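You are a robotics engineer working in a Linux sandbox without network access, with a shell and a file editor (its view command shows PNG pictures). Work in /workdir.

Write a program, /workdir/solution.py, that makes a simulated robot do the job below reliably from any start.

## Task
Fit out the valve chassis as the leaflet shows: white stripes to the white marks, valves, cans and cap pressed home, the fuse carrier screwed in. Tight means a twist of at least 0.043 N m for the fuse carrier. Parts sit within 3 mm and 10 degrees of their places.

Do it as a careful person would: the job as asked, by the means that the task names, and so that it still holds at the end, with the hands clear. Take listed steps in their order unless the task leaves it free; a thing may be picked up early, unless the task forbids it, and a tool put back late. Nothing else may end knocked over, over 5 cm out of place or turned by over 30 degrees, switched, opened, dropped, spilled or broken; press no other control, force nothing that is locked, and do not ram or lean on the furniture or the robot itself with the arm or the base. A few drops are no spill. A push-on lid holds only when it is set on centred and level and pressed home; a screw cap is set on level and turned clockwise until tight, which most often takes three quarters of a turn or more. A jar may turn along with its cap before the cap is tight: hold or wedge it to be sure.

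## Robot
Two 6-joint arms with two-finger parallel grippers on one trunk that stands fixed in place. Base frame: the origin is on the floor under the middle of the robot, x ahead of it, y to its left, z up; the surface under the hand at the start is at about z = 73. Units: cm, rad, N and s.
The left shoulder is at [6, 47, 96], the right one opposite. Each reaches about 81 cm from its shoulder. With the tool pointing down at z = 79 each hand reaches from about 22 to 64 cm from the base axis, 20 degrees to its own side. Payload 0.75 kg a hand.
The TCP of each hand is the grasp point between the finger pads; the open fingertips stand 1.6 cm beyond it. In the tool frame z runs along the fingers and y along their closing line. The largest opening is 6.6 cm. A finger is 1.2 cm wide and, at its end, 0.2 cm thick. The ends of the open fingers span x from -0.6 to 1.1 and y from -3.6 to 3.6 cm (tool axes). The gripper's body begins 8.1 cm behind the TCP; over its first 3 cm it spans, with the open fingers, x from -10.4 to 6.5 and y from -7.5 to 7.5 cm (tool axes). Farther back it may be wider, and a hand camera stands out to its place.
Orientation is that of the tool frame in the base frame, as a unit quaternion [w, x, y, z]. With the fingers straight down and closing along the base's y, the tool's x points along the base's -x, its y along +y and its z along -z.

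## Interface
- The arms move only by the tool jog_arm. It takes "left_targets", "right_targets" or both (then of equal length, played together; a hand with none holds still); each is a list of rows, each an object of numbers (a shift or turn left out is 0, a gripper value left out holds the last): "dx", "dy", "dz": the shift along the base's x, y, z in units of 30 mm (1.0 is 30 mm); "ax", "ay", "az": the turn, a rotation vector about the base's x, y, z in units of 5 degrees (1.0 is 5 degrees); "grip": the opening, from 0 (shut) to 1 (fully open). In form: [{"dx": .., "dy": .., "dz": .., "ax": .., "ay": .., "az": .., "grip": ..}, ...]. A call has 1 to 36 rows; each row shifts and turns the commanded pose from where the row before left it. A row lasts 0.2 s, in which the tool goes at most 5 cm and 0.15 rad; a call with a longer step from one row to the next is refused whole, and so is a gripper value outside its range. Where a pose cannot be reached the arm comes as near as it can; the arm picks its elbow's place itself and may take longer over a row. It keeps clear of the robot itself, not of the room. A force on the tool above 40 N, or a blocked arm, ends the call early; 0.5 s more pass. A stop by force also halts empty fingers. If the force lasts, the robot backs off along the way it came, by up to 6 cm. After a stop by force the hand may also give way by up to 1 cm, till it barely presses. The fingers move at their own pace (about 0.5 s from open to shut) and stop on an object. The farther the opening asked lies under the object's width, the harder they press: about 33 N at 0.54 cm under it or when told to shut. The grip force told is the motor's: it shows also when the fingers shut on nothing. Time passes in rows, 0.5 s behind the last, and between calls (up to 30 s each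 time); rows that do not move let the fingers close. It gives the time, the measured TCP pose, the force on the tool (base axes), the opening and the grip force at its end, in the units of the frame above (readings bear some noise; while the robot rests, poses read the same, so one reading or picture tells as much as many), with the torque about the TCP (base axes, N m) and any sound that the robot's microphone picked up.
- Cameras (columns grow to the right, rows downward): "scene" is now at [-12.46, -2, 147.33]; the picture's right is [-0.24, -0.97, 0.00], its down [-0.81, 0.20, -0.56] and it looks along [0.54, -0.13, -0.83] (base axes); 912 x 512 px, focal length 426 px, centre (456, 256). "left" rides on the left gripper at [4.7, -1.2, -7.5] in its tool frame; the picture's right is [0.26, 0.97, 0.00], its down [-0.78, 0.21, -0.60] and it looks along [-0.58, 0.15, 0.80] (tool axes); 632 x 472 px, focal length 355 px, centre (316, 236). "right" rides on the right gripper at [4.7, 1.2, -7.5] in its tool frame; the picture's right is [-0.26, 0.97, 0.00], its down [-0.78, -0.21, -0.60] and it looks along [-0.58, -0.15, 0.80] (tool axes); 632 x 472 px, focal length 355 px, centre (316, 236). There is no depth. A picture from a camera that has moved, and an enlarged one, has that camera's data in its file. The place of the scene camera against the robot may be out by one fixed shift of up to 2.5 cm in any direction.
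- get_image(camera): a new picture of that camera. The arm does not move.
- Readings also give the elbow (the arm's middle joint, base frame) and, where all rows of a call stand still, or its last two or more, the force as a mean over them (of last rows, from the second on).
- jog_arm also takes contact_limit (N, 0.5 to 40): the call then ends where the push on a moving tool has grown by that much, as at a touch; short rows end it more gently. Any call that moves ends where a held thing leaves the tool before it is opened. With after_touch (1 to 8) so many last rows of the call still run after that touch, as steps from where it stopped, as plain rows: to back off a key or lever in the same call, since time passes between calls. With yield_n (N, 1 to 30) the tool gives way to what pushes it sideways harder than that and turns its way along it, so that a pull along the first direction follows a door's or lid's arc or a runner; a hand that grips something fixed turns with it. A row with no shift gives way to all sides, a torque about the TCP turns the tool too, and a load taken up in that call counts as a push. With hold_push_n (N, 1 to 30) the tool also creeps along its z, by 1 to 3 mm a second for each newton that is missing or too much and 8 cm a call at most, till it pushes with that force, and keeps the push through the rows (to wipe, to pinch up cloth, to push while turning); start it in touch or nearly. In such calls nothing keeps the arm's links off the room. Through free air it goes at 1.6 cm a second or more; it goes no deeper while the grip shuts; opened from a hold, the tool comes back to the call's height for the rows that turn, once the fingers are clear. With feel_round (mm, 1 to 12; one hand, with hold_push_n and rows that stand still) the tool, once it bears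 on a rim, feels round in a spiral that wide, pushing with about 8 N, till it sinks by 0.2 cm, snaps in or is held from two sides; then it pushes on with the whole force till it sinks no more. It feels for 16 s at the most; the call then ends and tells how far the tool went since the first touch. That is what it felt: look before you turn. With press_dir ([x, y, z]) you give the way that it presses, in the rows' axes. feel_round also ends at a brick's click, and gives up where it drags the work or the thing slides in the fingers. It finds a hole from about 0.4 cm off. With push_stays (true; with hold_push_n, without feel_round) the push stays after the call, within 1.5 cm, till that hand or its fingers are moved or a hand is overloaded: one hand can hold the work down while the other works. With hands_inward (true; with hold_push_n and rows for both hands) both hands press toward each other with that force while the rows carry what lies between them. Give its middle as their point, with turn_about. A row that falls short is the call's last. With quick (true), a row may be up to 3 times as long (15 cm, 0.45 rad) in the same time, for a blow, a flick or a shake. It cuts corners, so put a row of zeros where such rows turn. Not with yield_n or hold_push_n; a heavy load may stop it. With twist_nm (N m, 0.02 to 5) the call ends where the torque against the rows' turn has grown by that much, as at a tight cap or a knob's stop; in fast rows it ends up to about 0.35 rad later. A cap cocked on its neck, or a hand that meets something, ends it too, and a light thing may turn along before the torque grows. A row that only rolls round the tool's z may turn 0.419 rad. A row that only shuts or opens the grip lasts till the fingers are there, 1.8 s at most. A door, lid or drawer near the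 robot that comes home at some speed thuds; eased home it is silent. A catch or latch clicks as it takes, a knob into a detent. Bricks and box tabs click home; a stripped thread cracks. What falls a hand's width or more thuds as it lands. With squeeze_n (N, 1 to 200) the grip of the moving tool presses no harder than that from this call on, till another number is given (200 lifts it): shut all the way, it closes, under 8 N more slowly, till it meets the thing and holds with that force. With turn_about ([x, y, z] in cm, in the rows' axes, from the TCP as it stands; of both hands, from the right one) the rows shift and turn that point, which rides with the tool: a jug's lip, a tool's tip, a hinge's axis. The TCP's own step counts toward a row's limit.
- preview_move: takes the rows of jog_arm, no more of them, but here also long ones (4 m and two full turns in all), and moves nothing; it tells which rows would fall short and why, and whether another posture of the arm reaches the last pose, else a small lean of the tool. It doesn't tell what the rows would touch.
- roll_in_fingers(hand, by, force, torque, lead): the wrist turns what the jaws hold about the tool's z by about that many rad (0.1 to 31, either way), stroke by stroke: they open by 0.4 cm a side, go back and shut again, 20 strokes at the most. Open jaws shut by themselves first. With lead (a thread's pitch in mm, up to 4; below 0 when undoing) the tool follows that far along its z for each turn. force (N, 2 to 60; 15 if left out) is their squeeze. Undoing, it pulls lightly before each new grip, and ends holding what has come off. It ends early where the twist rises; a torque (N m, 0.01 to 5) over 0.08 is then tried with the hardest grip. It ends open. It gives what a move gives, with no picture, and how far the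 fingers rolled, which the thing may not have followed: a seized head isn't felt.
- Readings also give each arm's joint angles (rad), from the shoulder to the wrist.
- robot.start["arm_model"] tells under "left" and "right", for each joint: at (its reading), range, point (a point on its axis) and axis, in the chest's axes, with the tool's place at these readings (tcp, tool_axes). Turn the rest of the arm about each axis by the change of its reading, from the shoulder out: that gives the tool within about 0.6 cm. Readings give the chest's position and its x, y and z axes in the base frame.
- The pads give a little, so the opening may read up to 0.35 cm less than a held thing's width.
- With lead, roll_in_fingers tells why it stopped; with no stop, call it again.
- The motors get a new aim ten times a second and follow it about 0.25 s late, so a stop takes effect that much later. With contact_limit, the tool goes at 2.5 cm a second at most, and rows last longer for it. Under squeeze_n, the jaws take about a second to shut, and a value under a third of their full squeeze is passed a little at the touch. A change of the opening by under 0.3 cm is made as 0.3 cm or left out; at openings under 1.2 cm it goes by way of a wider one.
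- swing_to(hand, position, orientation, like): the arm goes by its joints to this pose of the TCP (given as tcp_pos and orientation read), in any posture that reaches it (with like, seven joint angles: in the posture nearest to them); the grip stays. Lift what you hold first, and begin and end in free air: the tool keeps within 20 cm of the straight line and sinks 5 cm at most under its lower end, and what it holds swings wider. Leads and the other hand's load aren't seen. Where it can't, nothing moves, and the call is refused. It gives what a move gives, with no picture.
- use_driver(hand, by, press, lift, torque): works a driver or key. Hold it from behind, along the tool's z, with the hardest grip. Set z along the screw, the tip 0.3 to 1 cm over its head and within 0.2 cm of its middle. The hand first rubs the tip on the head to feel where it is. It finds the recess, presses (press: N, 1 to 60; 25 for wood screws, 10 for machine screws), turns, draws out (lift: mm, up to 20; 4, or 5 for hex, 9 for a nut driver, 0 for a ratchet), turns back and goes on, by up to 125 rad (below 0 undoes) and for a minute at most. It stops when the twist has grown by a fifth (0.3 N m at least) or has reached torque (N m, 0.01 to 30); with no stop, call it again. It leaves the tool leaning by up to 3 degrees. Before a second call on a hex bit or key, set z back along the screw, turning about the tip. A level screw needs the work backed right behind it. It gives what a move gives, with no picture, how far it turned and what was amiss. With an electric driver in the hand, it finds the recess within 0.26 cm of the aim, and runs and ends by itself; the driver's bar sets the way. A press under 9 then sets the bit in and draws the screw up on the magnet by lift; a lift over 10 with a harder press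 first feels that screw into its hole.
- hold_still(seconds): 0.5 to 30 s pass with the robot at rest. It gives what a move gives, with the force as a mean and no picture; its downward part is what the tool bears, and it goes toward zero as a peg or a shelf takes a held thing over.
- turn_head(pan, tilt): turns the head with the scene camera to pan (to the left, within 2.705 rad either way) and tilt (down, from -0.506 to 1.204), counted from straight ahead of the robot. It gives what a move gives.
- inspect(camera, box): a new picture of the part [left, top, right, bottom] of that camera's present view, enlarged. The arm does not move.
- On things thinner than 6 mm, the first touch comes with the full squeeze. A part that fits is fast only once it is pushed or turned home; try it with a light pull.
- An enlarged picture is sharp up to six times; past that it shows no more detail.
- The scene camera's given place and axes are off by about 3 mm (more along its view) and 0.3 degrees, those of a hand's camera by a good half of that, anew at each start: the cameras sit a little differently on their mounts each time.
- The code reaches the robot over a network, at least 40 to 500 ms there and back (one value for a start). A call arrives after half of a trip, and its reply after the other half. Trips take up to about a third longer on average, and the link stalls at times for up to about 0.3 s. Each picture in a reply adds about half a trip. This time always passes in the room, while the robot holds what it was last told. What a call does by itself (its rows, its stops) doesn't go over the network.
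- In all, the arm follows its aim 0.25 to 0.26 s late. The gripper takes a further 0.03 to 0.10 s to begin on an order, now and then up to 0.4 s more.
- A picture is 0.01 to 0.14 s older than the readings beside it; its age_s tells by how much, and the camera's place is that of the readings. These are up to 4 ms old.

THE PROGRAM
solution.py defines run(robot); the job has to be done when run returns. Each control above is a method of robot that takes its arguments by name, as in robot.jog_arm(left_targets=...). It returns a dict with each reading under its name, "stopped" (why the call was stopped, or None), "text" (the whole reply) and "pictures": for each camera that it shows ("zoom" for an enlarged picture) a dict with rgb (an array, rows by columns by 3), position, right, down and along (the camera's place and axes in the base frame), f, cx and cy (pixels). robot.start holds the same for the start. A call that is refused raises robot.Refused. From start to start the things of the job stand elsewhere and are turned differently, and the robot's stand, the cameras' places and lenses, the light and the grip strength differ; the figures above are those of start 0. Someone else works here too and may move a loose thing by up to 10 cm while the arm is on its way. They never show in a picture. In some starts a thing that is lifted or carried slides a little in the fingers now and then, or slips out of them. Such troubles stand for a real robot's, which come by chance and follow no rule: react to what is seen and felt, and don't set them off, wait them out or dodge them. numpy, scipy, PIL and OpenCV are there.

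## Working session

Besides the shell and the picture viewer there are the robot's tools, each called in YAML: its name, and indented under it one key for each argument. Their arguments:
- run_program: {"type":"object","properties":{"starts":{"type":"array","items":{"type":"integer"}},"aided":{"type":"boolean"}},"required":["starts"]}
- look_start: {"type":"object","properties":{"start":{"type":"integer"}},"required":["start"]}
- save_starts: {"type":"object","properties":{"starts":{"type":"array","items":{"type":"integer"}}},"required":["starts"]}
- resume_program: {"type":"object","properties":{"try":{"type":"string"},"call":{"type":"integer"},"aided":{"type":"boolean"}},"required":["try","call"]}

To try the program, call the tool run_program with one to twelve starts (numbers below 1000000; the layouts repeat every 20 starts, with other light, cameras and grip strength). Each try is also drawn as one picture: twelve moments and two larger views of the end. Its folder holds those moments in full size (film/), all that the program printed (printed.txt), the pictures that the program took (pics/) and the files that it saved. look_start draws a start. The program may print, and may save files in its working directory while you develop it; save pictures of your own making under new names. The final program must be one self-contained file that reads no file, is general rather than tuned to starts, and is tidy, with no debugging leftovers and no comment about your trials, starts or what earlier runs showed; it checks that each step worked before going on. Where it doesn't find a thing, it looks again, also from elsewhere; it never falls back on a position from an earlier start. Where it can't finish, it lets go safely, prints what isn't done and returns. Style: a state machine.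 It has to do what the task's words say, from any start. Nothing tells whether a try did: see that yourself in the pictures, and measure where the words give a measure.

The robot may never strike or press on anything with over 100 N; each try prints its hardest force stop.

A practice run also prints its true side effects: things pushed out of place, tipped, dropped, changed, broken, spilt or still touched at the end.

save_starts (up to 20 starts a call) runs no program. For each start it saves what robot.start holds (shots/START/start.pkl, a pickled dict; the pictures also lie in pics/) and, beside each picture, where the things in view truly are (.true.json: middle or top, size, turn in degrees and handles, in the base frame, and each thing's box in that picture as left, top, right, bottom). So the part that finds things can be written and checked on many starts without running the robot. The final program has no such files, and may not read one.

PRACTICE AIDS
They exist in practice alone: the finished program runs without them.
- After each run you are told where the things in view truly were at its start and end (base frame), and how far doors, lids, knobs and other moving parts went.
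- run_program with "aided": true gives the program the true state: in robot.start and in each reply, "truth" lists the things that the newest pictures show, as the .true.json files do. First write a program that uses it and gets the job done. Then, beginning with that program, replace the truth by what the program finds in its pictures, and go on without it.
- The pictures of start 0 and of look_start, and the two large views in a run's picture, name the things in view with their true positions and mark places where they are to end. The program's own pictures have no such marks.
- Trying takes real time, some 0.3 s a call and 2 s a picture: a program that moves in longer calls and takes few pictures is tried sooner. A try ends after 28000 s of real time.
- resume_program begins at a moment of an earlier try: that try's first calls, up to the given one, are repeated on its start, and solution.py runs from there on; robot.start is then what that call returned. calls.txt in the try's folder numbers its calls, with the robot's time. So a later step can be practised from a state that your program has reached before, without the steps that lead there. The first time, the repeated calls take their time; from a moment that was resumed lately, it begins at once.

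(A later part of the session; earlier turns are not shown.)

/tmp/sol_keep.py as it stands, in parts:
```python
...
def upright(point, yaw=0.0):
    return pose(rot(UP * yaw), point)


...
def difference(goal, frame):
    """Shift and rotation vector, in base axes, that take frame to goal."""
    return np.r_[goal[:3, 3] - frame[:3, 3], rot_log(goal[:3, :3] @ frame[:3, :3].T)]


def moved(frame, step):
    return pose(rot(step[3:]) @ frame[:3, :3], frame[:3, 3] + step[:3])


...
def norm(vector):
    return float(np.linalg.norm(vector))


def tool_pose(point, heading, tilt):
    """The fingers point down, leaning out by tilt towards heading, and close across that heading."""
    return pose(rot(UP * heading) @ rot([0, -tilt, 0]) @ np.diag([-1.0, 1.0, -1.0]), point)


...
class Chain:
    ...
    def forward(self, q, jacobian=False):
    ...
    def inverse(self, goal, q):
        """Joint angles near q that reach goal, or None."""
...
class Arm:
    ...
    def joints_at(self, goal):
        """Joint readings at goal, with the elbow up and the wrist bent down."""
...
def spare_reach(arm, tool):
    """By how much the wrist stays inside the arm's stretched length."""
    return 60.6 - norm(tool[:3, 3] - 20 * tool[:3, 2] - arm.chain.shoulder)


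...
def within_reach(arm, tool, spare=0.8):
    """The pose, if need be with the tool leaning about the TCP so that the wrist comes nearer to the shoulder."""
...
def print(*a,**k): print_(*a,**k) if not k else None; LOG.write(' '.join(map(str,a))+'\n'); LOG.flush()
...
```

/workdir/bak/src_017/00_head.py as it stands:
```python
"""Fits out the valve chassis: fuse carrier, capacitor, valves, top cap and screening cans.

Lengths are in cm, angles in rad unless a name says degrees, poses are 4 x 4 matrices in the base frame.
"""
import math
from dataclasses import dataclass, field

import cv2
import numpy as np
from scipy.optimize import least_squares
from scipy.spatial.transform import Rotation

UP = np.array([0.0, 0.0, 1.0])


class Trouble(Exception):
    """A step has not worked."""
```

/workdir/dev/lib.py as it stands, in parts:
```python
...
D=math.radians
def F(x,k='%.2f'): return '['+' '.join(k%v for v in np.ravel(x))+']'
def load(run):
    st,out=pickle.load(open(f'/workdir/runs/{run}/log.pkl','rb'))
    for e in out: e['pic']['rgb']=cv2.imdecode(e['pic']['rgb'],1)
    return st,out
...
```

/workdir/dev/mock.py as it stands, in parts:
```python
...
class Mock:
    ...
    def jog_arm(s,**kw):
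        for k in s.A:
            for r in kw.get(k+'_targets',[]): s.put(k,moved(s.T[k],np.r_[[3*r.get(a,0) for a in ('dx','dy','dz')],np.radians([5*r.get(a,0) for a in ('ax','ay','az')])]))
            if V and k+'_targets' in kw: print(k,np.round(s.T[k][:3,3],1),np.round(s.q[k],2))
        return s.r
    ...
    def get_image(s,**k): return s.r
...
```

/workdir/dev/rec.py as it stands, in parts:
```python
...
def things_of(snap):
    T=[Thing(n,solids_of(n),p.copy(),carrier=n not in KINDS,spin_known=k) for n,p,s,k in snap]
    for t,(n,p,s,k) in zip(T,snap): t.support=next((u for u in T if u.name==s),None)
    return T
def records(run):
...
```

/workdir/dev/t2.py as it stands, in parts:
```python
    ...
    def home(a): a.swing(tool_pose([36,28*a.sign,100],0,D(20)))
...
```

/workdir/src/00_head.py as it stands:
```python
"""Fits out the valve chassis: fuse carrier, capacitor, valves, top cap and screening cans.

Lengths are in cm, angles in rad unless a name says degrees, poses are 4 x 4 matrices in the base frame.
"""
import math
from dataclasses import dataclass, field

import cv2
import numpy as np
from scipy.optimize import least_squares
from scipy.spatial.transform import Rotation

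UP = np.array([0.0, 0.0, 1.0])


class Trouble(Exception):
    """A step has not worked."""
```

```bash
cd /workdir && cat > solution.py <<'EOF'
import numpy as np
def run(robot):
    def show(tag,r):
        t=[t for t in r.get('truth',[]) if t['name']=='fuse carrier']
        print(tag,r['right_tcp_pos'],r['right_force'],r['right_torque'],r['right_opening'],t and (t[0]['centre'],t[0]['yaw'],t[0]['tilt']),[l for l in r['text'].splitlines() if l.startswith('heard')])
    show('start',robot.start)
    robot.get_image(camera='right')
    for g in (0.3,0.36,0.42,0.46):
        show('grip %.2f'%g,robot.jog_arm(right_targets=[dict(grip=g)]))
    robot.get_image(camera='right')
EOF
grep -h "let_go" runs/01[789]*/log.txt | awk 'NR>0' | grep -v "^$" | head -0; for d in runs/01[789]*; do sed -n '/^align fuse/,/let_go/p' $d/log.txt | grep -E "held|chassis|lower|let_go" | tail -3 | sed -E 's/ +/ /g; s/moved.*est-true//; s/F was.*est-true//; s/yaw -?0//' | tr '\n' '|' | cut -c1-220; echo " ${d:5}"; done
```

```text
 held [0.82, 0.88]  [-0.01 -0.09 -0.08]  tilt 0.6/0| lower 5 [0.08 0.07 -0.04] [-4 -3 -0]| let_go [0.03 0.00 -0.02]  [0.07 -0.07 -0.01]  tilt 0.0/0|
 017_start1
 held TROUBLE [0.0, 0.0]  [-0.01 -0.05 0.03]  tilt 0.1/0|END 12 left; chassis [52.56 -2.88 76.41] calls 48 t 117.4 cpu 22|
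 018_start24
 held TROUBLE [0.0, 0.0]  [-0.16 -0.05 -0.02]  tilt 0.3/0|END 12 left; chassis [52.22 -3.98 76.28] calls 49 t 110.5 cpu 21|
 018_start37
 held [0.92, 0.77]  [-0.16 -0.08 0.10]  tilt 0.6/0| lower 7 [-0.23 -0.01 0.03] [-0 0 0]| let_go [-0.11 -0.08 0.00]  [0.00 -0.07 -0.01]  tilt 0.0/0|
 018_start42
 held [1.0, 0.46]  [0.03 -0.06 -0.10]  tilt 0.3/0| lower 5 [-0.05 0.03 -0.09] [4 3 -1]| let_go [0.01 0.01 0.20]  [0.01 -0.07 -0.01]  tilt 0.0/0|
 018_start46
 held [1.0, 0.47]  [-0.09 -0.04 0.12]  tilt 0.3/1| lower 7 [0.01 0.06 0.01] [6 5 -2]| let_go [-0.01 0.03 0.05]  [0.03 -0.07 -0.01]  tilt 0.0/0|
 018_start49
 held [0.79, 0.64]  [-0.16 -0.03 0.07]  tilt 0.1/0| lower 9 [0.01 0.11 0.02] [1 1 1]| let_go [-0.06 -0.17 -0.10]  [-0.02 -0.07 -0.01]  tilt 0.0/0|
 018_start58
 019_start24
 chassis [0.94] [-0.00 0.01 -0.03] 0.0 est-true [0.02 0.05 -0.14]  tilt 0.2/0| lower 6 [0.07 0.06 0.07] [-4 -3 0]| let_go [-0.15 0.05 0.00]  [0.05 -0.00 -0.01]  tilt 0.0/0|
 019_start25
 held [0.96, 0.88]  [0.37 0.29 -0.16]  tilt 9.9/3| chassis [0.91] [0.20 0.22 -0.04] 0.1 est-true [0.18 0.07 -0.12]  tilt 9.9/3|END 12 left; chassis [53.26 -2.76 76.38] calls 63 t 163.3 cpu 39|
 019_start27
 chassis [0.93] [-0.00 0.02 -0.00] 0.0 est-true [0.02 0.05 -0.14]  tilt 0.1/0| lower 4 [-0.05 0.03 0.14] [1 1 1]| let_go [-0.02 -0.02 -0.03]  [-16.19 -14.00 3.89]  tilt 0.0/94|
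 019_start28
 chassis [0.93] [0.03 -0.04 -0.02] 0.0 est-true [-0.02 0.03 -0.04]  tilt 0.4/0| lower 5 [-0.00 0.11 -0.05] [2 1 2]| let_go [-0.05 -0.05 -0.11]  [0.05 -0.00 -0.01]  tilt 0.0/0|
 019_start30
 chassis [0.93] [0.04 0.00 -0.01] -0.0 est-true [-0.00 0.07 -0.14]  tilt 0.2/0| lower 7 [-0.03 -0.10 0.06] [6 5 -1]| let_go [0.05 0.09 0.41]  [-5.92 0.00 0.99]  tilt 0.0/90|
 019_start32
 chassis [0.91] [-0.02 -0.03 -0.01] 0.1 est-true [-0.02 0.09 -0.15]  tilt 0.7/1| lower 3 [-0.08 -0.01 0.06] [0 1 1]| let_go [-0.02 -0.25 -0.45]  [0.00 -0.00 -0.01]  tilt 0.0/0|
 019_start33
 chassis [0.96] [0.05 0.01 -0.00] 0.1 est-true [-0.01 0.01 -0.16]  tilt 0.2/0| lower 5 [-0.02 0.01 0.02] [4 3 -0]| let_go [0.05 -0.17 -0.27]  [0.07 -0.00 -0.01]  tilt 0.0/0|
 019_start34
 chassis [0.91] [0.04 0.04 -0.05] 0.1 est-true [-0.12 0.02 -0.10]  tilt 0.2/0| lower 4 [-0.11 0.01 -0.16] [0 -0 2]| let_go [0.02 -0.00 -0.12]  [-0.07 0.00 -0.01]  tilt 0.0/0|
 019_start37
 chassis [0.92] [0.03 0.03 -0.03] 0.0 est-true [-0.09 0.04 -0.12]  tilt 0.2/0| lower 4 [-0.06 0.00 -0.13] [-5 -4 2]| let_go [0.07 -0.02 -0.19]  [-0.02 0.00 -0.01]  tilt 0.0/0|
 019_start42
 chassis [0.9] [-0.00 0.00 -0.01] 0.0 est-true [0.09 0.01 -0.18]  tilt 0.3/0| lower 6 [0.05 0.10 0.11] [-4 -3 0]| let_go [0.02 0.05 -0.13]  [-0.01 0.00 -0.01]  tilt 0.0/0|
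 019_start46
 chassis [0.91] [0.00 -0.04 -0.02] -0.0 est-true [0.01 0.07 -0.17]  tilt 0.2/0| lower 4 [-0.08 0.05 0.00] [5 5 -1]| let_go [-0.01 0.01 0.05]  [0.01 -0.00 -0.01]  tilt 0.0/0|
 019_start49
```

resume_program:
  try: "019_start28"
  call: 56
  aided: true

```text
start 28: the program ran to its end; ended at 131 s after 6 calls; force stops 0; side effects: none; picture: runs/021_start28/film.png
truly, at the start (base frame, cm): fuse carrier middle [52.6, -24.9, 75.3], turned 63.0 degrees; black valve middle [64.8, 15.4, 79.2], turned -112.0 degrees; green valve middle [62.3, 21.8, 78.4], turned -52.0 degrees; plug-in capacitor middle [58.4, -27.8, 78.3], turned -82.0 degrees; white top cap middle [57.1, 33.6, 73.8], turned 86.0 degrees; red valve middle [51.9, 16.9, 77.6], turned -72.0 degrees; red valve middle [55.8, 22.5, 77.6], turned -137.0 degrees; red valve middle [58.3, 16.2, 77.6], turned -87.0 degrees; screening can middle [43.9, -27.2, 77.7], turned 63.0 degrees; screening can middle [49.9, -30.2, 77.7], turned 63.0 degrees; screening can middle [55.9, -33.3, 77.7], turned 63.0 degrees; brown valve middle [46.8, -21.9, 78.1], turned -147.0 degrees; valve chassis middle [52.3, -3.0, 76.7], turned -90.0 degrees; small valve stand middle [51.3, -27.5, 74.2], turned -117.0 degrees; valve stand middle [58.7, 19.2, 74.2], turned -97.0 degrees
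truly, at the end (base frame, cm): fuse carrier middle [52.1, -9.6, 78.5], turned 36.0 degrees; black valve middle [64.8, 15.4, 79.2], turned -112.0 degrees; green valve middle [62.3, 21.8, 78.4], turned -52.0 degrees; plug-in capacitor middle [58.3, -27.8, 78.3], turned -82.0 degrees; white top cap middle [57.1, 33.6, 73.8], turned 86.0 degrees; red valve middle [51.9, 16.9, 77.6], turned -72.0 degrees; red valve middle [55.8, 22.5, 77.6], turned -137.0 degrees; red valve middle [58.3, 16.2, 77.6], turned -87.0 degrees; screening can middle [43.8, -27.3, 77.7], turned 63.0 degrees; screening can middle [49.8, -30.3, 77.7], turned 63.0 degrees; screening can middle [55.8, -33.3, 77.7], turned 63.0 degrees; brown valve middle [46.7, -22.0, 78.1], turned -147.0 degrees; valve chassis middle [52.3, -3.0, 76.7], turned -90.0 degrees; small valve stand middle [51.2, -27.6, 74.2], turned -117.0 degrees; valve stand middle [58.7, 19.2, 74.2], turned -97.0 degrees; scrap tray middle [51.8, 49.0, 74.2], turned -90.0 degrees
start [52.11, -9.81, 80.68] [1.3, 1.0, 1.3] [-0.07, 0.03, 0.02] 2.05 ([52.0, -9.6, 78.8], 36.0, 0) []
grip 0.30 [52.09, -9.84, 80.63] [0.2, 0.2, 0.5] [-0.05, 0.03, 0.01] 2.12 ([52.0, -9.6, 78.7], 36.0, 0) []
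grip 0.36 [52.03, -9.9, 80.46] [-2.7, -1.4, 0.9] [0.03, -0.04, 0.0] 2.33 ([52.1, -9.6, 78.5], 36.0, 0) []
grip 0.42 [51.94, -9.98, 80.37] [-3.7, -3.6, 0.4] [0.07, -0.05, 0.01] 2.73 ([52.1, -9.6, 78.5], 36.0, 0) []
grip 0.46 [51.96, -10.03, 80.31] [-0.1, -1.0, 0.4] [-0.09, 0.05, -0.01] 3.02 ([52.1, -9.6, 78.5], 36.0, 0) []
```

```bash
cd /workdir && cat > /tmp/a.py <<'EOF'
exec(open('/workdir/dev/rec.py').read())
for n in (0,7,14,8):
  st=pickle.load(open(f'/workdir/shots/{n}/start.pkl','rb')); rb=type('o',(),dict(start=st)); a=Arm(rb,'right')
  print(n,a.chain.shoulder,a.chain.points[0],st['chest position'])
  out=[]
  for q3 in (0,.05,.1,.2,.3,.4,.5,.6):
    q=a.q.copy(); q[2]=q3; T=a.chain.forward(q); out.append(spare_reach(a,T))
  print(F(out))
  print([norm(a.chain.points[i]-a.chain.home[:3,3]) for i in range(6)])
EOF
python3 /tmp/a.py; cat runs/019_start{49,37,42,46,25,30,33}/log.txt | awk '/^approach/{p=$2} /close/{s=$0; sub(/.*est-true \[/,"",s); sub(/\].*/,"",s); split(s,a," "); n[p]++; z[p]+=a[3]} END{for(k in n) print k, n[k], z[k]/n[k]}';  cat runs/019_start{49,37,42,46,25,30,33}/log.txt | awk '/^align/{p=$2} /chassis  /{s=$0; sub(/.*est-true \[/,"",s); sub(/\].*/,"",s); split(s,a," "); n[p]++; x[p]+=a[1]; y[p]+=a[2]; z[p]+=a[3]; r[p]+=a[1]^2+a[2]^2} END{for(k in n) printf "%s %d %.2f %.2f %.2f rms %.2f\n", k, n[k], x[k]/n[k],y[k]/n[k],z[k]/n[k],sqrt(r[k]/n[k])}'; for s in 49 37 42 46 25 30 33; do echo $s $(grep -B0 -E "bear.*True" runs/019_start$s/log.txt | sed -E 's/.* (-?[0-9]+)\] True/\1/' | tr '\n' ' ') "| inserts" $(grep -c ^insert runs/019_start$s/log.txt) "press" $(grep ^press_top runs/019_start$s/log.txt | cut -d' ' -f2 | tr '\n' ' ') "| plan" $(grep plan runs/019_start$s/log.txt | awk '$2>1.5{print $2}' | tr '\n' ' '); done
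```

```text
0 [  6.   -47.01  96.  ] [  6.   -47.01  91.2 ] [-0.0, -0.01, 96.0]
[0.31 0.18 0.09 0.02 0.10 0.34 0.72 1.25]
[42.14545408463408, 41.22192741733457, 37.3804521106955, 23.06571915202298, 19.981744168115046, 9.500768389977729]
7 [  6.   -46.99  96.  ] [  6.   -46.99  91.2 ] [0.0, 0.01, 96.0]
[0.32 0.19 0.10 0.03 0.11 0.34 0.72 1.25]
[41.268329261068956, 39.919155802697034, 35.91187408086635, 22.27157156556312, 19.971965351462032, 9.500973634317695]
14 [  6.01 -47.02  95.99] [  6.01 -47.02  91.18] [0.01, -0.02, 95.99]
[0.32 0.19 0.10 0.03 0.11 0.34 0.72 1.25]
[40.85655271801575, 39.94878471242899, 37.78352154048112, 23.27540547444877, 19.972208190382954, 9.501052573267868]
8 [  5.99 -47.01  96.  ] [  5.99 -47.01  91.2 ] [-0.01, -0.01, 96.0]
[0.31 0.18 0.09 0.02 0.10 0.33 0.71 1.25]
[39.14350393104838, 37.822610962227344, 36.652249589895575, 22.666296565605958, 19.97218315557916, 9.500947321188557]
can 21 -0.0142857
brown 14 -0.0564286
capacitor 9 0.0255556
red 32 -0.0496875
white 7 0.0585714
black 7 0.0228571
fuse 7 -0.0671429
green 14 0.00285714
can 23 -0.05 -0.03 0.01 rms 0.10
brown 7 0.00 0.00 0.00 rms 0.08
capacitor 7 -0.07 -0.04 0.01 rms 0.09
red 21 -0.02 0.04 0.03 rms 0.11
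white 8 -0.02 0.02 0.01 rms 0.09
black 10 0.05 0.00 -0.05 rms 0.10
fuse 7 -0.02 0.04 -0.13 rms 0.08
green 7 -0.04 0.04 0.06 rms 0.11
49 21 -- 24 -- 20 -- 10 -- 21 -- 20 -- 22 -- 20 -- 19 -- 22 -- 22 | inserts 12 press can can can | plan 2.18 4.18 6.69
37 23 -- 26 -- 24 -- 14 -- 20 -- 25 -- 20 -- 23 -- 19 -- 20 -- 20 | inserts 12 press can can can | plan 2.51 3.32
42 21 -- 24 -- 18 -- 11 -- 21 -- 20 -- 23 -- 27 -- 20 -- 21 -- 25 | inserts 12 press can can can | plan 1.74
46 18 -- 20 -- 25 -- 13 -- 22 -- 21 -- 21 -- 22 -- 14 -- 22 -- 19 | inserts 12 press can can | plan 2.07 2.99
25 26 -- 18 -- 20 -- 9 -- 20 -- 23 -- 21 -- 14 -- 18 -- 20 -- 24 | inserts 14 press can can | plan 2.42
30 21 -- 23 -- 20 -- 9 -- 22 -- 24 -- 24 -- 25 -- 25 -- 21 -- 21 | inserts 12 press can can can | plan 2.26
33 30 -- 22 -- 22 -- 11 -- 18 -- 21 -- 19 -- 24 -- 23 -- 19 -- 21 | inserts 14 press can can can | plan 2.16
```

```bash
cd /workdir && cat > /tmp/a.py <<'EOF'
exec(open('/workdir/dev/rec.py').read())
st=pickle.load(open(f'/workdir/shots/14/start.pkl','rb')); rb=type('o',(),dict(start=st)); a=Arm(rb,'right')
a.offset=np.radians([-0.44,-0.15,0.09,2.77,-1.47,-1.47])
R=records('019_start34'); T=things_of(R[-1]['after']); print(T[0].place)
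t=tool_pose([52.56,-9.20,80.05],D(39),D(4)); a.q=a.joints_at(t); print(a.q)
m=within_reach(a,tool_pose([52.45,-9.07,80.34],D(39),0),.15); print(spare_reach(a,m))
s=m@upright([0,0,0],-1.2); 
q=a.q
for k in range(1,12):
    g=moved(t,difference(s,t)*k/11); q2=a.chain.inverse(g,q+a.offset); print(k,'%.2f'%spare_reach(a,g),q2); q=q2-a.offset
EOF
python3 /tmp/a.py
```

```text
[52.6  -2.45 76.41]
[ 0.69  1.06  0.69 -0.05  1.34  0.03]
0.46848912591667613
1 1.76 [ 0.68  1.07  0.68  0.    1.33 -0.11]
2 1.64 [ 0.68  1.08  0.66  0.01  1.35 -0.22]
3 1.51 [ 0.68  1.09  0.64  0.01  1.36 -0.33]
4 1.38 [ 0.68  1.1   0.62  0.01  1.38 -0.44]
5 1.24 [ 0.68  1.11  0.6   0.01  1.4  -0.55]
6 1.11 [ 0.68  1.12  0.58  0.01  1.42 -0.66]
7 0.97 [ 0.68  1.13  0.55  0.01  1.44 -0.77]
8 0.84 [ 0.68  1.14  0.53  0.01  1.46 -0.87]
9 0.71 [ 0.68  1.15  0.5   0.01  1.48 -0.98]
10 0.59 [ 0.68  1.17  0.47  0.    1.5  -1.09]
11 0.47 [ 0.69  1.18  0.44 -0.    1.52 -1.2 ]
```

```bash
cd /workdir && sed -n 82,86p runs/019_start49/calls.txt; cat src/00_head.py src/10_geom.py > solution.py; cat >> solution.py <<'EOF'
def run(robot):
    S={}
    def show(tag,r):
        t=[t for t in r.get('truth',[]) if t['name']=='fuse carrier']; c=[t for t in r.get('truth',[]) if t['name']=='valve chassis']
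        w,x,y,z=r['right_orientation']; S['z']=Rotation.from_quat([x,y,z,w]).as_matrix()[:,2]
        print(tag,'q6',r['right_joint angles'][6],'tq %.3f'%(np.dot(r['right_torque'],S['z'])),r['right_opening'],r['right_grip_force'],t and (t[0]['centre'][2],t[0]['yaw']),c and c[0]['yaw'],(r.get('stopped') or '')[:20],[l for l in r['text'].splitlines() if l.startswith('heard') or 'mean' in l])
    def roll(a,n=1,still=0,**k):
        v=S['z']*math.degrees(a)/5/n
        show('roll %.2f'%a,robot.jog_arm(right_targets=[dict(ax=v[0],ay=v[1],az=v[2])]*n+[{}]*still,**k))
    show('start',robot.start)
    robot.get_image(camera='right')
    roll(2.4,18,twist_nm=0.075)
    roll(0,1,2)
    for i in range(3): roll(0.015,1,2)
    roll(0.9,7,twist_nm=0.075)
    roll(0,1,2,squeeze_n=15)
    for i in range(8): roll(0.015,1,2)
    for i in range(10): roll(-0.015,1,2)
    for i in range(10): roll(0.03,1,2)
    show('open',robot.jog_arm(right_targets=[dict(grip=.45)]))
EOF
```

```text
82 189.4 s jog_arm
83 191.1 s jog_arm
84 192.7 s jog_arm
85 193.8 s jog_arm
86 194.8 s jog_arm
```

resume_program:
  try: "019_start49"
  call: 83
  aided: true

```text
start 49: the program ran to its end; ended at 236 s after 37 calls; force stops 0; side effects: none; picture: runs/022_start49/film.png
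truly, at the start (base frame, cm): fuse carrier middle [57.1, -25.9, 75.3], turned 121.0 degrees; black valve middle [55.3, 16.4, 79.2], turned -114.0 degrees; green valve middle [53.1, 22.8, 78.4], turned -54.0 degrees; plug-in capacitor middle [62.7, -22.5, 78.3], turned -24.0 degrees; white top cap middle [42.6, 32.0, 73.8], turned 90.0 degrees; red valve middle [42.5, 18.4, 77.6], turned -74.0 degrees; red valve middle [46.6, 23.9, 77.6], turned -139.0 degrees; red valve middle [48.9, 17.4, 77.6], turned -89.0 degrees; screening can middle [54.5, -34.5, 77.7], turned 121.0 degrees; screening can middle [60.2, -31.0, 77.7], turned 121.0 degrees; screening can middle [65.9, -27.6, 77.7], turned 121.0 degrees; brown valve middle [51.5, -29.3, 78.1], turned -89.0 degrees; valve stand middle [49.4, 20.4, 74.2], turned -99.0 degrees; valve chassis middle [52.3, -3.0, 76.7], turned -90.0 degrees; small valve stand middle [58.7, -28.5, 74.2], turned -59.0 degrees
truly, at the end (base frame, cm): fuse carrier middle [52.1, -9.6, 78.2], turned -164.0 degrees; black valve middle [55.3, 16.4, 79.2], turned -114.0 degrees; green valve middle [53.1, 22.8, 78.4], turned -54.0 degrees; plug-in capacitor middle [62.7, -22.5, 78.3], turned -24.0 degrees; white top cap middle [42.6, 32.0, 73.8], turned 90.0 degrees; red valve middle [42.5, 18.4, 77.6], turned -74.0 degrees; red valve middle [46.6, 23.9, 77.6], turned -139.0 degrees; red valve middle [48.9, 17.4, 77.6], turned -89.0 degrees; screening can middle [54.5, -34.5, 77.7], turned 121.0 degrees; screening can middle [60.2, -31.0, 77.7], turned 121.0 degrees; screening can middle [65.9, -27.6, 77.7], turned 121.0 degrees; brown valve middle [51.5, -29.3, 78.1], turned -89.0 degrees; valve chassis middle [52.3, -3.0, 76.7],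 turned -90.0 degrees; small valve stand middle [58.7, -28.5, 74.2], turned -59.0 degrees; leaflet middle [81.9, 0.4, 86.3], turned -89.0 degrees; scrap tray middle [51.8, 49.0, 74.2], turned -90.0 degrees
[0.05, 0.37, -0.22]', 'right_mean force: [4.33, 3.58, 4.52]']
roll -0.01 q6 -0.297 tq 0.008 2.06 16.9 (78.2, -162.0) -90.0  ['left_mean force: [-0.09, 0.13, 0.15]', 'right_mean force: [2.01, 1.46, 1.72]']
roll -0.01 q6 -0.305 tq 0.074 2.06 15.7 (78.2, -162.0) -90.0  ['left_mean force: [0.12, 0.02, -0.05]', 'right_mean force: [4.39, 3.9, 4.61]']
roll -0.01 q6 -0.321 tq 0.090 2.06 16.7 (78.2, -161.0) -90.0  ['left_mean force: [0.5, -0.09, 0.17]', 'right_mean force: [4.54, 4.25, 4.56]']
roll -0.01 q6 -0.335 tq 0.089 2.06 16.5 (78.2, -161.0) -90.0  ['left_mean force: [-0.27, 0.19, 0.04]', 'right_mean force: [-0.24, -0.13, 1.37]']
roll -0.01 q6 -0.353 tq 0.084 2.06 16.3 (78.2, -160.0) -90.0  ['left_mean force: [0.35, -0.12, -0.17]', 'right_mean force: [1.85, 1.48, -0.14]']
roll -0.01 q6 -0.37 tq 0.089 2.06 16.2 (78.2, -159.0) -90.0  ['left_mean force: [-0.01, 0.08, -0.16]', 'right_mean force: [0.04, -0.01, -0.16]']
roll 0.03 q6 -0.365 tq -0.095 2.06 16.3 (78.2, -159.0) -90.0  ['left_mean force: [0.05, -0.35, 0.41]', 'right_mean force: [-3.56, -3.3, 0.16]']
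roll 0.03 q6 -0.326 tq -0.137 2.06 16.4 (78.2, -161.0) -90.0  ['left_mean force: [0.23, 0.07, 0.01]', 'right_mean force: [-1.04, -0.41, -0.31]']
roll 0.03 q6 -0.3 tq -0.083 2.06 15.9 (78.2, -163.0) -90.0  ['left_mean force: [0.13, -0.05, 0.1]', 'right_mean force: [0.31, 0.05, 0.35]']
roll 0.03 q6 -0.274 tq -0.171 2.06 16.6 (78.2, -164.0) -90.0  ['left_mean force: [0.44, 0.0, 0.15]', 'right_mean force: [-0.21, -0.07, 0.42]']
roll 0.03 q6 -0.251 tq -0.162 2.06 16.2 (78.2, -164.0) -90.0  ['left_mean force: [0.4, 0.28, -0.04]', 'right_mean force: [-1.26, -1.5, -0.06]']
roll 0.03 q6 -0.22 tq -0.199 2.08 16.5 (78.2, -164.0) -90.0  ['left_mean force: [-0.41, -0.01, -0.13]', 'right_mean force: [2.96, 2.65, 3.02]']
roll 0.03 q6 -0.185 tq -0.193 2.08 17.1 (78.2, -164.0) -90.0  ['left_mean force: [-0.01, 0.04, -0.01]', 'right_mean force: [2.14, 1.55, 0.82]']
roll 0.03 q6 -0.157 tq -0.174 2.08 16.8 (78.2, -164.0) -90.0  ['left_mean force: [-0.1, 0.33, 0.18]', 'right_mean force: [0.69, 0.08, 2.52]']
roll 0.03 q6 -0.124 tq -0.160 2.08 16.8 (78.2, -164.0) -90.0  ['left_mean force: [0.08, -0.31, -0.06]', 'right_mean force: [3.43, 3.11, 4.49]']
roll 0.03 q6 -0.094 tq -0.137 2.08 17.0 (78.2, -164.0) -90.0  ['left_mean force: [0.06, 0.18, 0.27]', 'right_mean force: [-1.25, -1.09, -0.31]']
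open q6 -0.079 tq -0.004 2.98 0.1 (78.2, -164.0) -90.0  ['left_mean force: [-0.04, 0.07, -0.06]', 'right_mean force: [-2.95, -2.59, -0.23]']
```

```bash
cd /workdir && cat build.sh && wc -l src/*.py dev/*.py && cat src/00_head.py src/10_geom.py src/20_arm.py
```

```text
#!/bin/bash
cd /workdir/src; if [ "$1" = final ]; then cat [0-9]*.py > ../solution.py; else cat [0-9]*.py ../dev/tail.py $1 > ../solution.py; fi
python3 -m py_compile ../solution.py
    19 src/00_head.py
   115 src/10_geom.py
   176 src/20_arm.py
   133 src/25_shapes.py
   162 src/30_plan.py
   226 src/50_vision.py
   107 src/60_calib.py
   138 src/70_world.py
   301 src/80_job.py
    21 dev/ba.py
    62 dev/base.py
    11 dev/em.py
    26 dev/em2.py
    10 dev/fr.py
    18 dev/fr2.py
     8 dev/fr3.py
    97 dev/ident.py
    24 dev/lib.py
    19 dev/mock.py
    16 dev/mont.py
    10 dev/montage.py
    25 dev/p1.py
    30 dev/rec.py
    71 dev/rig.py
    44 dev/t1.py
    55 dev/t2.py
    33 dev/t3.py
    85 dev/tail.py
    21 dev/v1.py
    26 dev/v2.py
    16 dev/v3.py
    93 dev/v4.py
    51 dev/v5.py
    10 dev/x.py
  2259 total
"""Fits out the valve chassis: fuse carrier, capacitor, valves, top cap and screening cans.

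Lengths are in cm, angles in rad unless a name says degrees, poses are 4 x 4 matrices in the base frame.
"""
import math
from dataclasses import dataclass, field

import cv2
import numpy as np
from scipy.optimize import least_squares
from scipy.spatial.transform import Rotation

UP = np.array([0.0, 0.0, 1.0])


class Trouble(Exception):
    """A step has not worked."""


# ---------------------------------------------------------------- geometry

def rot(vector):
    return cv2.Rodrigues(np.asarray(vector, float))[0]


def rot_log(matrix):
    return Rotation.from_matrix(matrix).as_rotvec()


def pose(matrix=None, point=(0, 0, 0)):
    out = np.eye(4)
    if matrix is not None:
        out[:3, :3] = matrix
    out[:3, 3] = point
    return out


def upright(point, yaw=0.0):
    return pose(rot(UP * yaw), point)


def small_pose(x):
    return pose(rot(x[3:6]), x[:3])


def invert(frame):
    return pose(frame[:3, :3].T, -frame[:3, :3].T @ frame[:3, 3])


def apply(frame, points):
    return np.asarray(points, float) @ frame[:3, :3].T + frame[:3, 3]


def shifted(frame, shift):
    return pose(frame[:3, :3], frame[:3, 3] + shift)


def difference(goal, frame):
    """Shift and rotation vector, in base axes, that take frame to goal."""
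    return np.r_[goal[:3, 3] - frame[:3, 3], rot_log(goal[:3, :3] @ frame[:3, :3].T)]


def moved(frame, step):
    return pose(rot(step[3:]) @ frame[:3, :3], frame[:3, 3] + step[:3])


def yaw_of(frame):
    return math.atan2(frame[1, 0] - frame[0, 1], frame[0, 0] + frame[1, 1])


def lean_of(frame):
    return math.acos(min(1.0, frame[2, 2]))


def wrap(angle):
    return (angle + math.pi) % (2 * math.pi) - math.pi


def norm(vector):
    return float(np.linalg.norm(vector))


def tool_pose(point, heading, tilt):
    """The fingers point down, leaning out by tilt towards heading, and close across that heading."""
    return pose(rot(UP * heading) @ rot([0, -tilt, 0]) @ np.diag([-1.0, 1.0, -1.0]), point)


def heading_of(tool):
    return math.atan2(-tool[0, 1], tool[1, 1])


def tilt_of(tool):
    return math.acos(min(1.0, -tool[2, 2]))


class Chain:
    """Kinematics of one arm."""

    def __init__(self, model, chest):
        self.used = [i for i, axis in enumerate(model["axis"]) if any(axis)]
        axes = np.array(model["axis"], float)[self.used] @ chest[:3, :3].T
        self.axes = axes / np.linalg.norm(axes, axis=1, keepdims=True)
        self.points = apply(chest, np.array(model["point"])[self.used])
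        self.at = np.array(model["at"])[self.used]
        self.range = np.array(model["range"])[self.used]
        left, _, right = np.linalg.svd(np.array(model["tool_axes"]).T)
        self.home = chest @ pose(left @ right, model["tcp"])
        self.shoulder = self.points[1]

    def forward(self, q, jacobian=False):
        matrix, shift, axes, points = np.eye(3), np.zeros(3), [], []
        for axis, point, angle in zip(self.axes, self.points, q - self.at):
            axes.append(matrix @ axis)
            points.append(matrix @ point + shift)
            matrix = matrix @ rot(axis * angle)
            shift = points[-1] - matrix @ point
        frame = pose(matrix, shift) @ self.home
        if not jacobian:
            return frame
        return frame, np.hstack([np.cross(axes, frame[:3, 3] - np.array(points)), axes]).T

    def inverse(self, goal, q):
        """Joint angles near q that reach goal, or None."""
        q = np.array(q, float)
        for _ in range(25):
            frame, jacobian = self.forward(q, True)
            error = difference(goal, frame)
            if np.abs(error).max() < 1e-4:
                return q
            step = np.linalg.lstsq(jacobian, error, rcond=None)[0]
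            q += step * min(1.0, 0.4 / np.abs(step).max())
        return None


# ---------------------------------------------------------------- one arm

OPENING = 6.6
JOINTS = np.arange(6)
STIFFNESS = np.array([100.0, 330.0, 220.0, 12.0, 140.0, 12.0])  # N m per rad
LAG_BAND = np.array([[1, 20, 8, 1, 2, 1], [8, 42, 24, 10, 14, 8]]) / 1000  # least and most play of the joints


class Arm:
    """Moves the true tool pose, allowing for the joints' reading errors, sag and friction."""

    def __init__(self, robot, side):
        start = robot.start
        self.robot, self.side = robot, side
        self.sign = 1 if side == "left" else -1
        self.chain = Chain(start["arm_model"][side], pose(np.array(start["chest axes"]).T, start["chest position"]))
        self.offset = np.zeros(6)  # true minus read joint angles
        # Command minus angle at which each joint starts to move backward (first row) or forward.
        self.lag = np.array([[-2.0, -34.0, -15.0, -3.0, -4.0, -2.0], [2.0, -6.0, -2.0, 3.0, 3.0, 2.0]]) / 1000
        self.way = np.zeros(6, int)
        self.snapped = False  # a snap was heard since this was last cleared
        self.take(start)
        self.command = self.q.copy()

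    def take(self, reply):
        """Stores the readings of a reply."""
        self.reply = reply
        w, x, y, z = reply[self.side + "_orientation"]
        read = pose(Rotation.from_quat([x, y, z, w]).as_matrix(), reply[self.side + "_tcp_pos"])
        q = np.array(reply[self.side + "_joint angles"])[self.chain.used]
        frame, jacobian = self.chain.forward(q, True)
        weight = 1 / np.array([0.015, 0.015, 0.015, 0.001, 0.001, 0.001])
        system = np.vstack([jacobian * weight[:, None], np.eye(6) / 0.0004])
        self.q = q + np.linalg.lstsq(system, np.r_[difference(read, frame) * weight, np.zeros(6)], rcond=None)[0]
        force = reply.get(self.side + "_mean force", reply[self.side + "_force"])
        self.torques = jacobian.T @ np.r_[np.array(force) / 100, reply[self.side + "_torque"]]
        self.force = np.array(force, float)
        self.opening = reply[self.side + "_opening"]
        self.snapped |= any(line.startswith("heard") and "snap" in line for line in reply["text"].splitlines())

    @property
    def tool(self):
        return self.chain.forward(self.q + self.offset)

    def solve(self, goal, q=None):
        """Joint readings at which the tool is truly at goal, or None."""
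        q = self.chain.inverse(goal, (self.q if q is None else q) + self.offset)
        if q is None:
            return None
        q = q - self.offset
        return q if np.all(q > self.chain.range[:, 0] + 0.05) and np.all(q < self.chain.range[:, 1] - 0.05) else None

    def send(self, commands, opening=None, **options):
        """Plays joint commands as rows. False if the call was stopped."""
        rows, last = [], self.chain.forward(self.command)
        for command in commands:
            frame = self.chain.forward(command)
            step = difference(frame, last)
            pieces = max(1, math.ceil(norm(step[:3]) / 4.5), math.ceil(norm(step[3:]) / 0.14))
            values = np.r_[step[:3] / 3, np.degrees(step[3:]) / 5] / pieces
            rows += [dict(zip(("dx", "dy", "dz", "ax", "ay", "az"), values.tolist())) for _ in range(pieces)]
            last = frame
        if opening is not None:
            rows[0]["grip"] = float(np.clip(opening / OPENING, 0, 1))
        for first in range(0, len(rows), 36):
            self.take(self.robot.jog_arm(**{self.side + "_targets": rows[first:first + 36]}, **options))
            if self.reply["stopped"]:
                self.reckon_command()
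                return False
        self.command = np.array(commands[-1])
        return True

    def reckon_command(self):
        """After a stop, the command follows from where the joints are and from what they bear."""
        self.command = self.q + self.lag.mean(axis=0) - self.torques / STIFFNESS

    def line(self, q, goal, pace=2.5):
        """Joint angles along the straight line from q to the tool pose goal."""
        frame, path = self.chain.forward(q + self.offset), [q]
        step = difference(goal, frame)
        count = max(1, math.ceil(norm(step[:3]) / pace), math.ceil(norm(step[3:]) / 0.11))
        for k in range(1, count + 1):
            ahead = self.solve(moved(frame, step * k / count), path[-1])
            if ahead is None or np.abs(ahead - path[-1]).max() > 0.7:
                raise Trouble("a pose is out of the %s arm's reach" % self.side)
            path.append(ahead)
        return path[1:]

    def sweep(self, q, end):
        """Joint angles on the direct way from q to end."""
        step = difference(self.chain.forward(end), self.chain.forward(q))
        count = max(1, math.ceil(norm(step[:3]) / 2.8), math.ceil(norm(step[3:]) / 0.11))
        return list(np.linspace(q, end, count + 1)[1:])

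    def follow(self, path, opening=None, rest=True):
        """Drives the joints along a path. With rest, they end where they do not creep."""
        before, commands = self.q, []
        for q, ahead in zip([before] + path, path):
            self.way = np.where(np.abs(ahead - q) > 0.0007, ahead > q, self.way).astype(int)
            if not commands:
                commands.append(q + self.lag[self.way, JOINTS])
            commands.append(ahead + self.lag[self.way, JOINTS])
        commands += commands[-1:] * 2
        if rest:
            commands.append(path[-1] + self.lag.mean(axis=0))
        if not self.send(commands, opening):
            raise Trouble("the %s arm was stopped: %s" % (self.side, self.reply["stopped"]))
        if abs(self.force[2]) < 4:
            self.learn_lag(path[-1], np.abs(self.q - before) > 0.003, np.abs(ahead - q) > 0.0007)

    def move(self, goal, pace=2.5, opening=None, rest=True):
        self.follow(self.line(self.q, goal, pace), opening, rest)

    def settle(self, goal, tolerance=0.07):
        """A short move, repeated until the tool is not beside goal."""
        for _ in range(4):
            self.move(goal, pace=0.6)
            error = difference(goal, self.tool)
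            if norm(error[:2]) < tolerance and abs(error[2]) < 0.2:
                break

    def learn_lag(self, goal, slid, driven):
        """Corrects the lag of joints that were driven to the end and overshot or fell short."""
        miss = np.clip(goal - self.q, -0.012, 0.012)
        short = miss * (2 * self.way - 1) > 0.002
        self.lag[self.way, JOINTS] += 0.65 * miss * ((slid & driven) | short)
        other = self.lag[self.way, JOINTS] + np.where(self.way, -1, 1) * np.clip(self.lag[1] - self.lag[0], *LAG_BAND)
        self.lag[1 - self.way, JOINTS] = other

    def swing(self, goal):
        """A quick move through free air, which also makes the commanded pose known again."""
        q = self.joints_at(goal)
        frame = self.chain.forward(q)
        x, y, z, w = Rotation.from_matrix(frame[:3, :3]).as_quat().tolist()
        like = np.zeros(7)
        like[self.chain.used] = q
        self.take(self.robot.swing_to(hand=self.side, position=frame[:3, 3].tolist(), orientation=[w, x, y, z],
                                      like=like.tolist()))
        self.command = q
        if self.reply["stopped"]:
            self.reckon_command()
            raise Trouble("the %s arm was stopped: %s" % (self.side, self.reply["stopped"]))

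    def joints_at(self, goal):
        """Joint readings at goal, with the elbow up and the wrist bent down."""
        out = goal[:3, 3] - 20 * goal[:3, 2] - self.chain.shoulder
        towards, turn = math.atan2(out[1], out[0]), self.chain.axes[0, 2]
        q = self.solve(goal, np.array([turn * towards, 0.3, 1.4, 0.0, 1.0, turn * wrap(towards - heading_of(goal))]))
        if q is None or q[4] < 0.2:
            raise Trouble("a pose is out of the %s arm's reach" % self.side)
        return q

    def reaches(self, goal):
        try:
            self.joints_at(goal)
        except Trouble:
            return False
        return True

    def grip(self, opening, **options):
        """Sets the jaws and waits till they are there."""
        self.send([self.command], opening, **options)

    def roll(self, angle, **options):
        """Turns the last joint alone, clockwise as seen along the fingers. False if the call was stopped."""
        shares = np.linspace(0, 1, math.ceil(abs(angle) / 0.135) + 1)[1:]
        return self.send([self.command + np.eye(6)[5] * angle * share for share in shares], **options)

    def push(self, newtons):
        """Bears straight down on what the tool touches, without side load."""
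        _, jacobian = self.chain.forward(self.q + self.offset, True)
        wanted = jacobian.T @ np.r_[UP * newtons / 100, np.zeros(3)]
        command = self.command - (wanted - self.torques) / STIFFNESS
        return self.send([(self.command + command) / 2] + [command] * 3)
```

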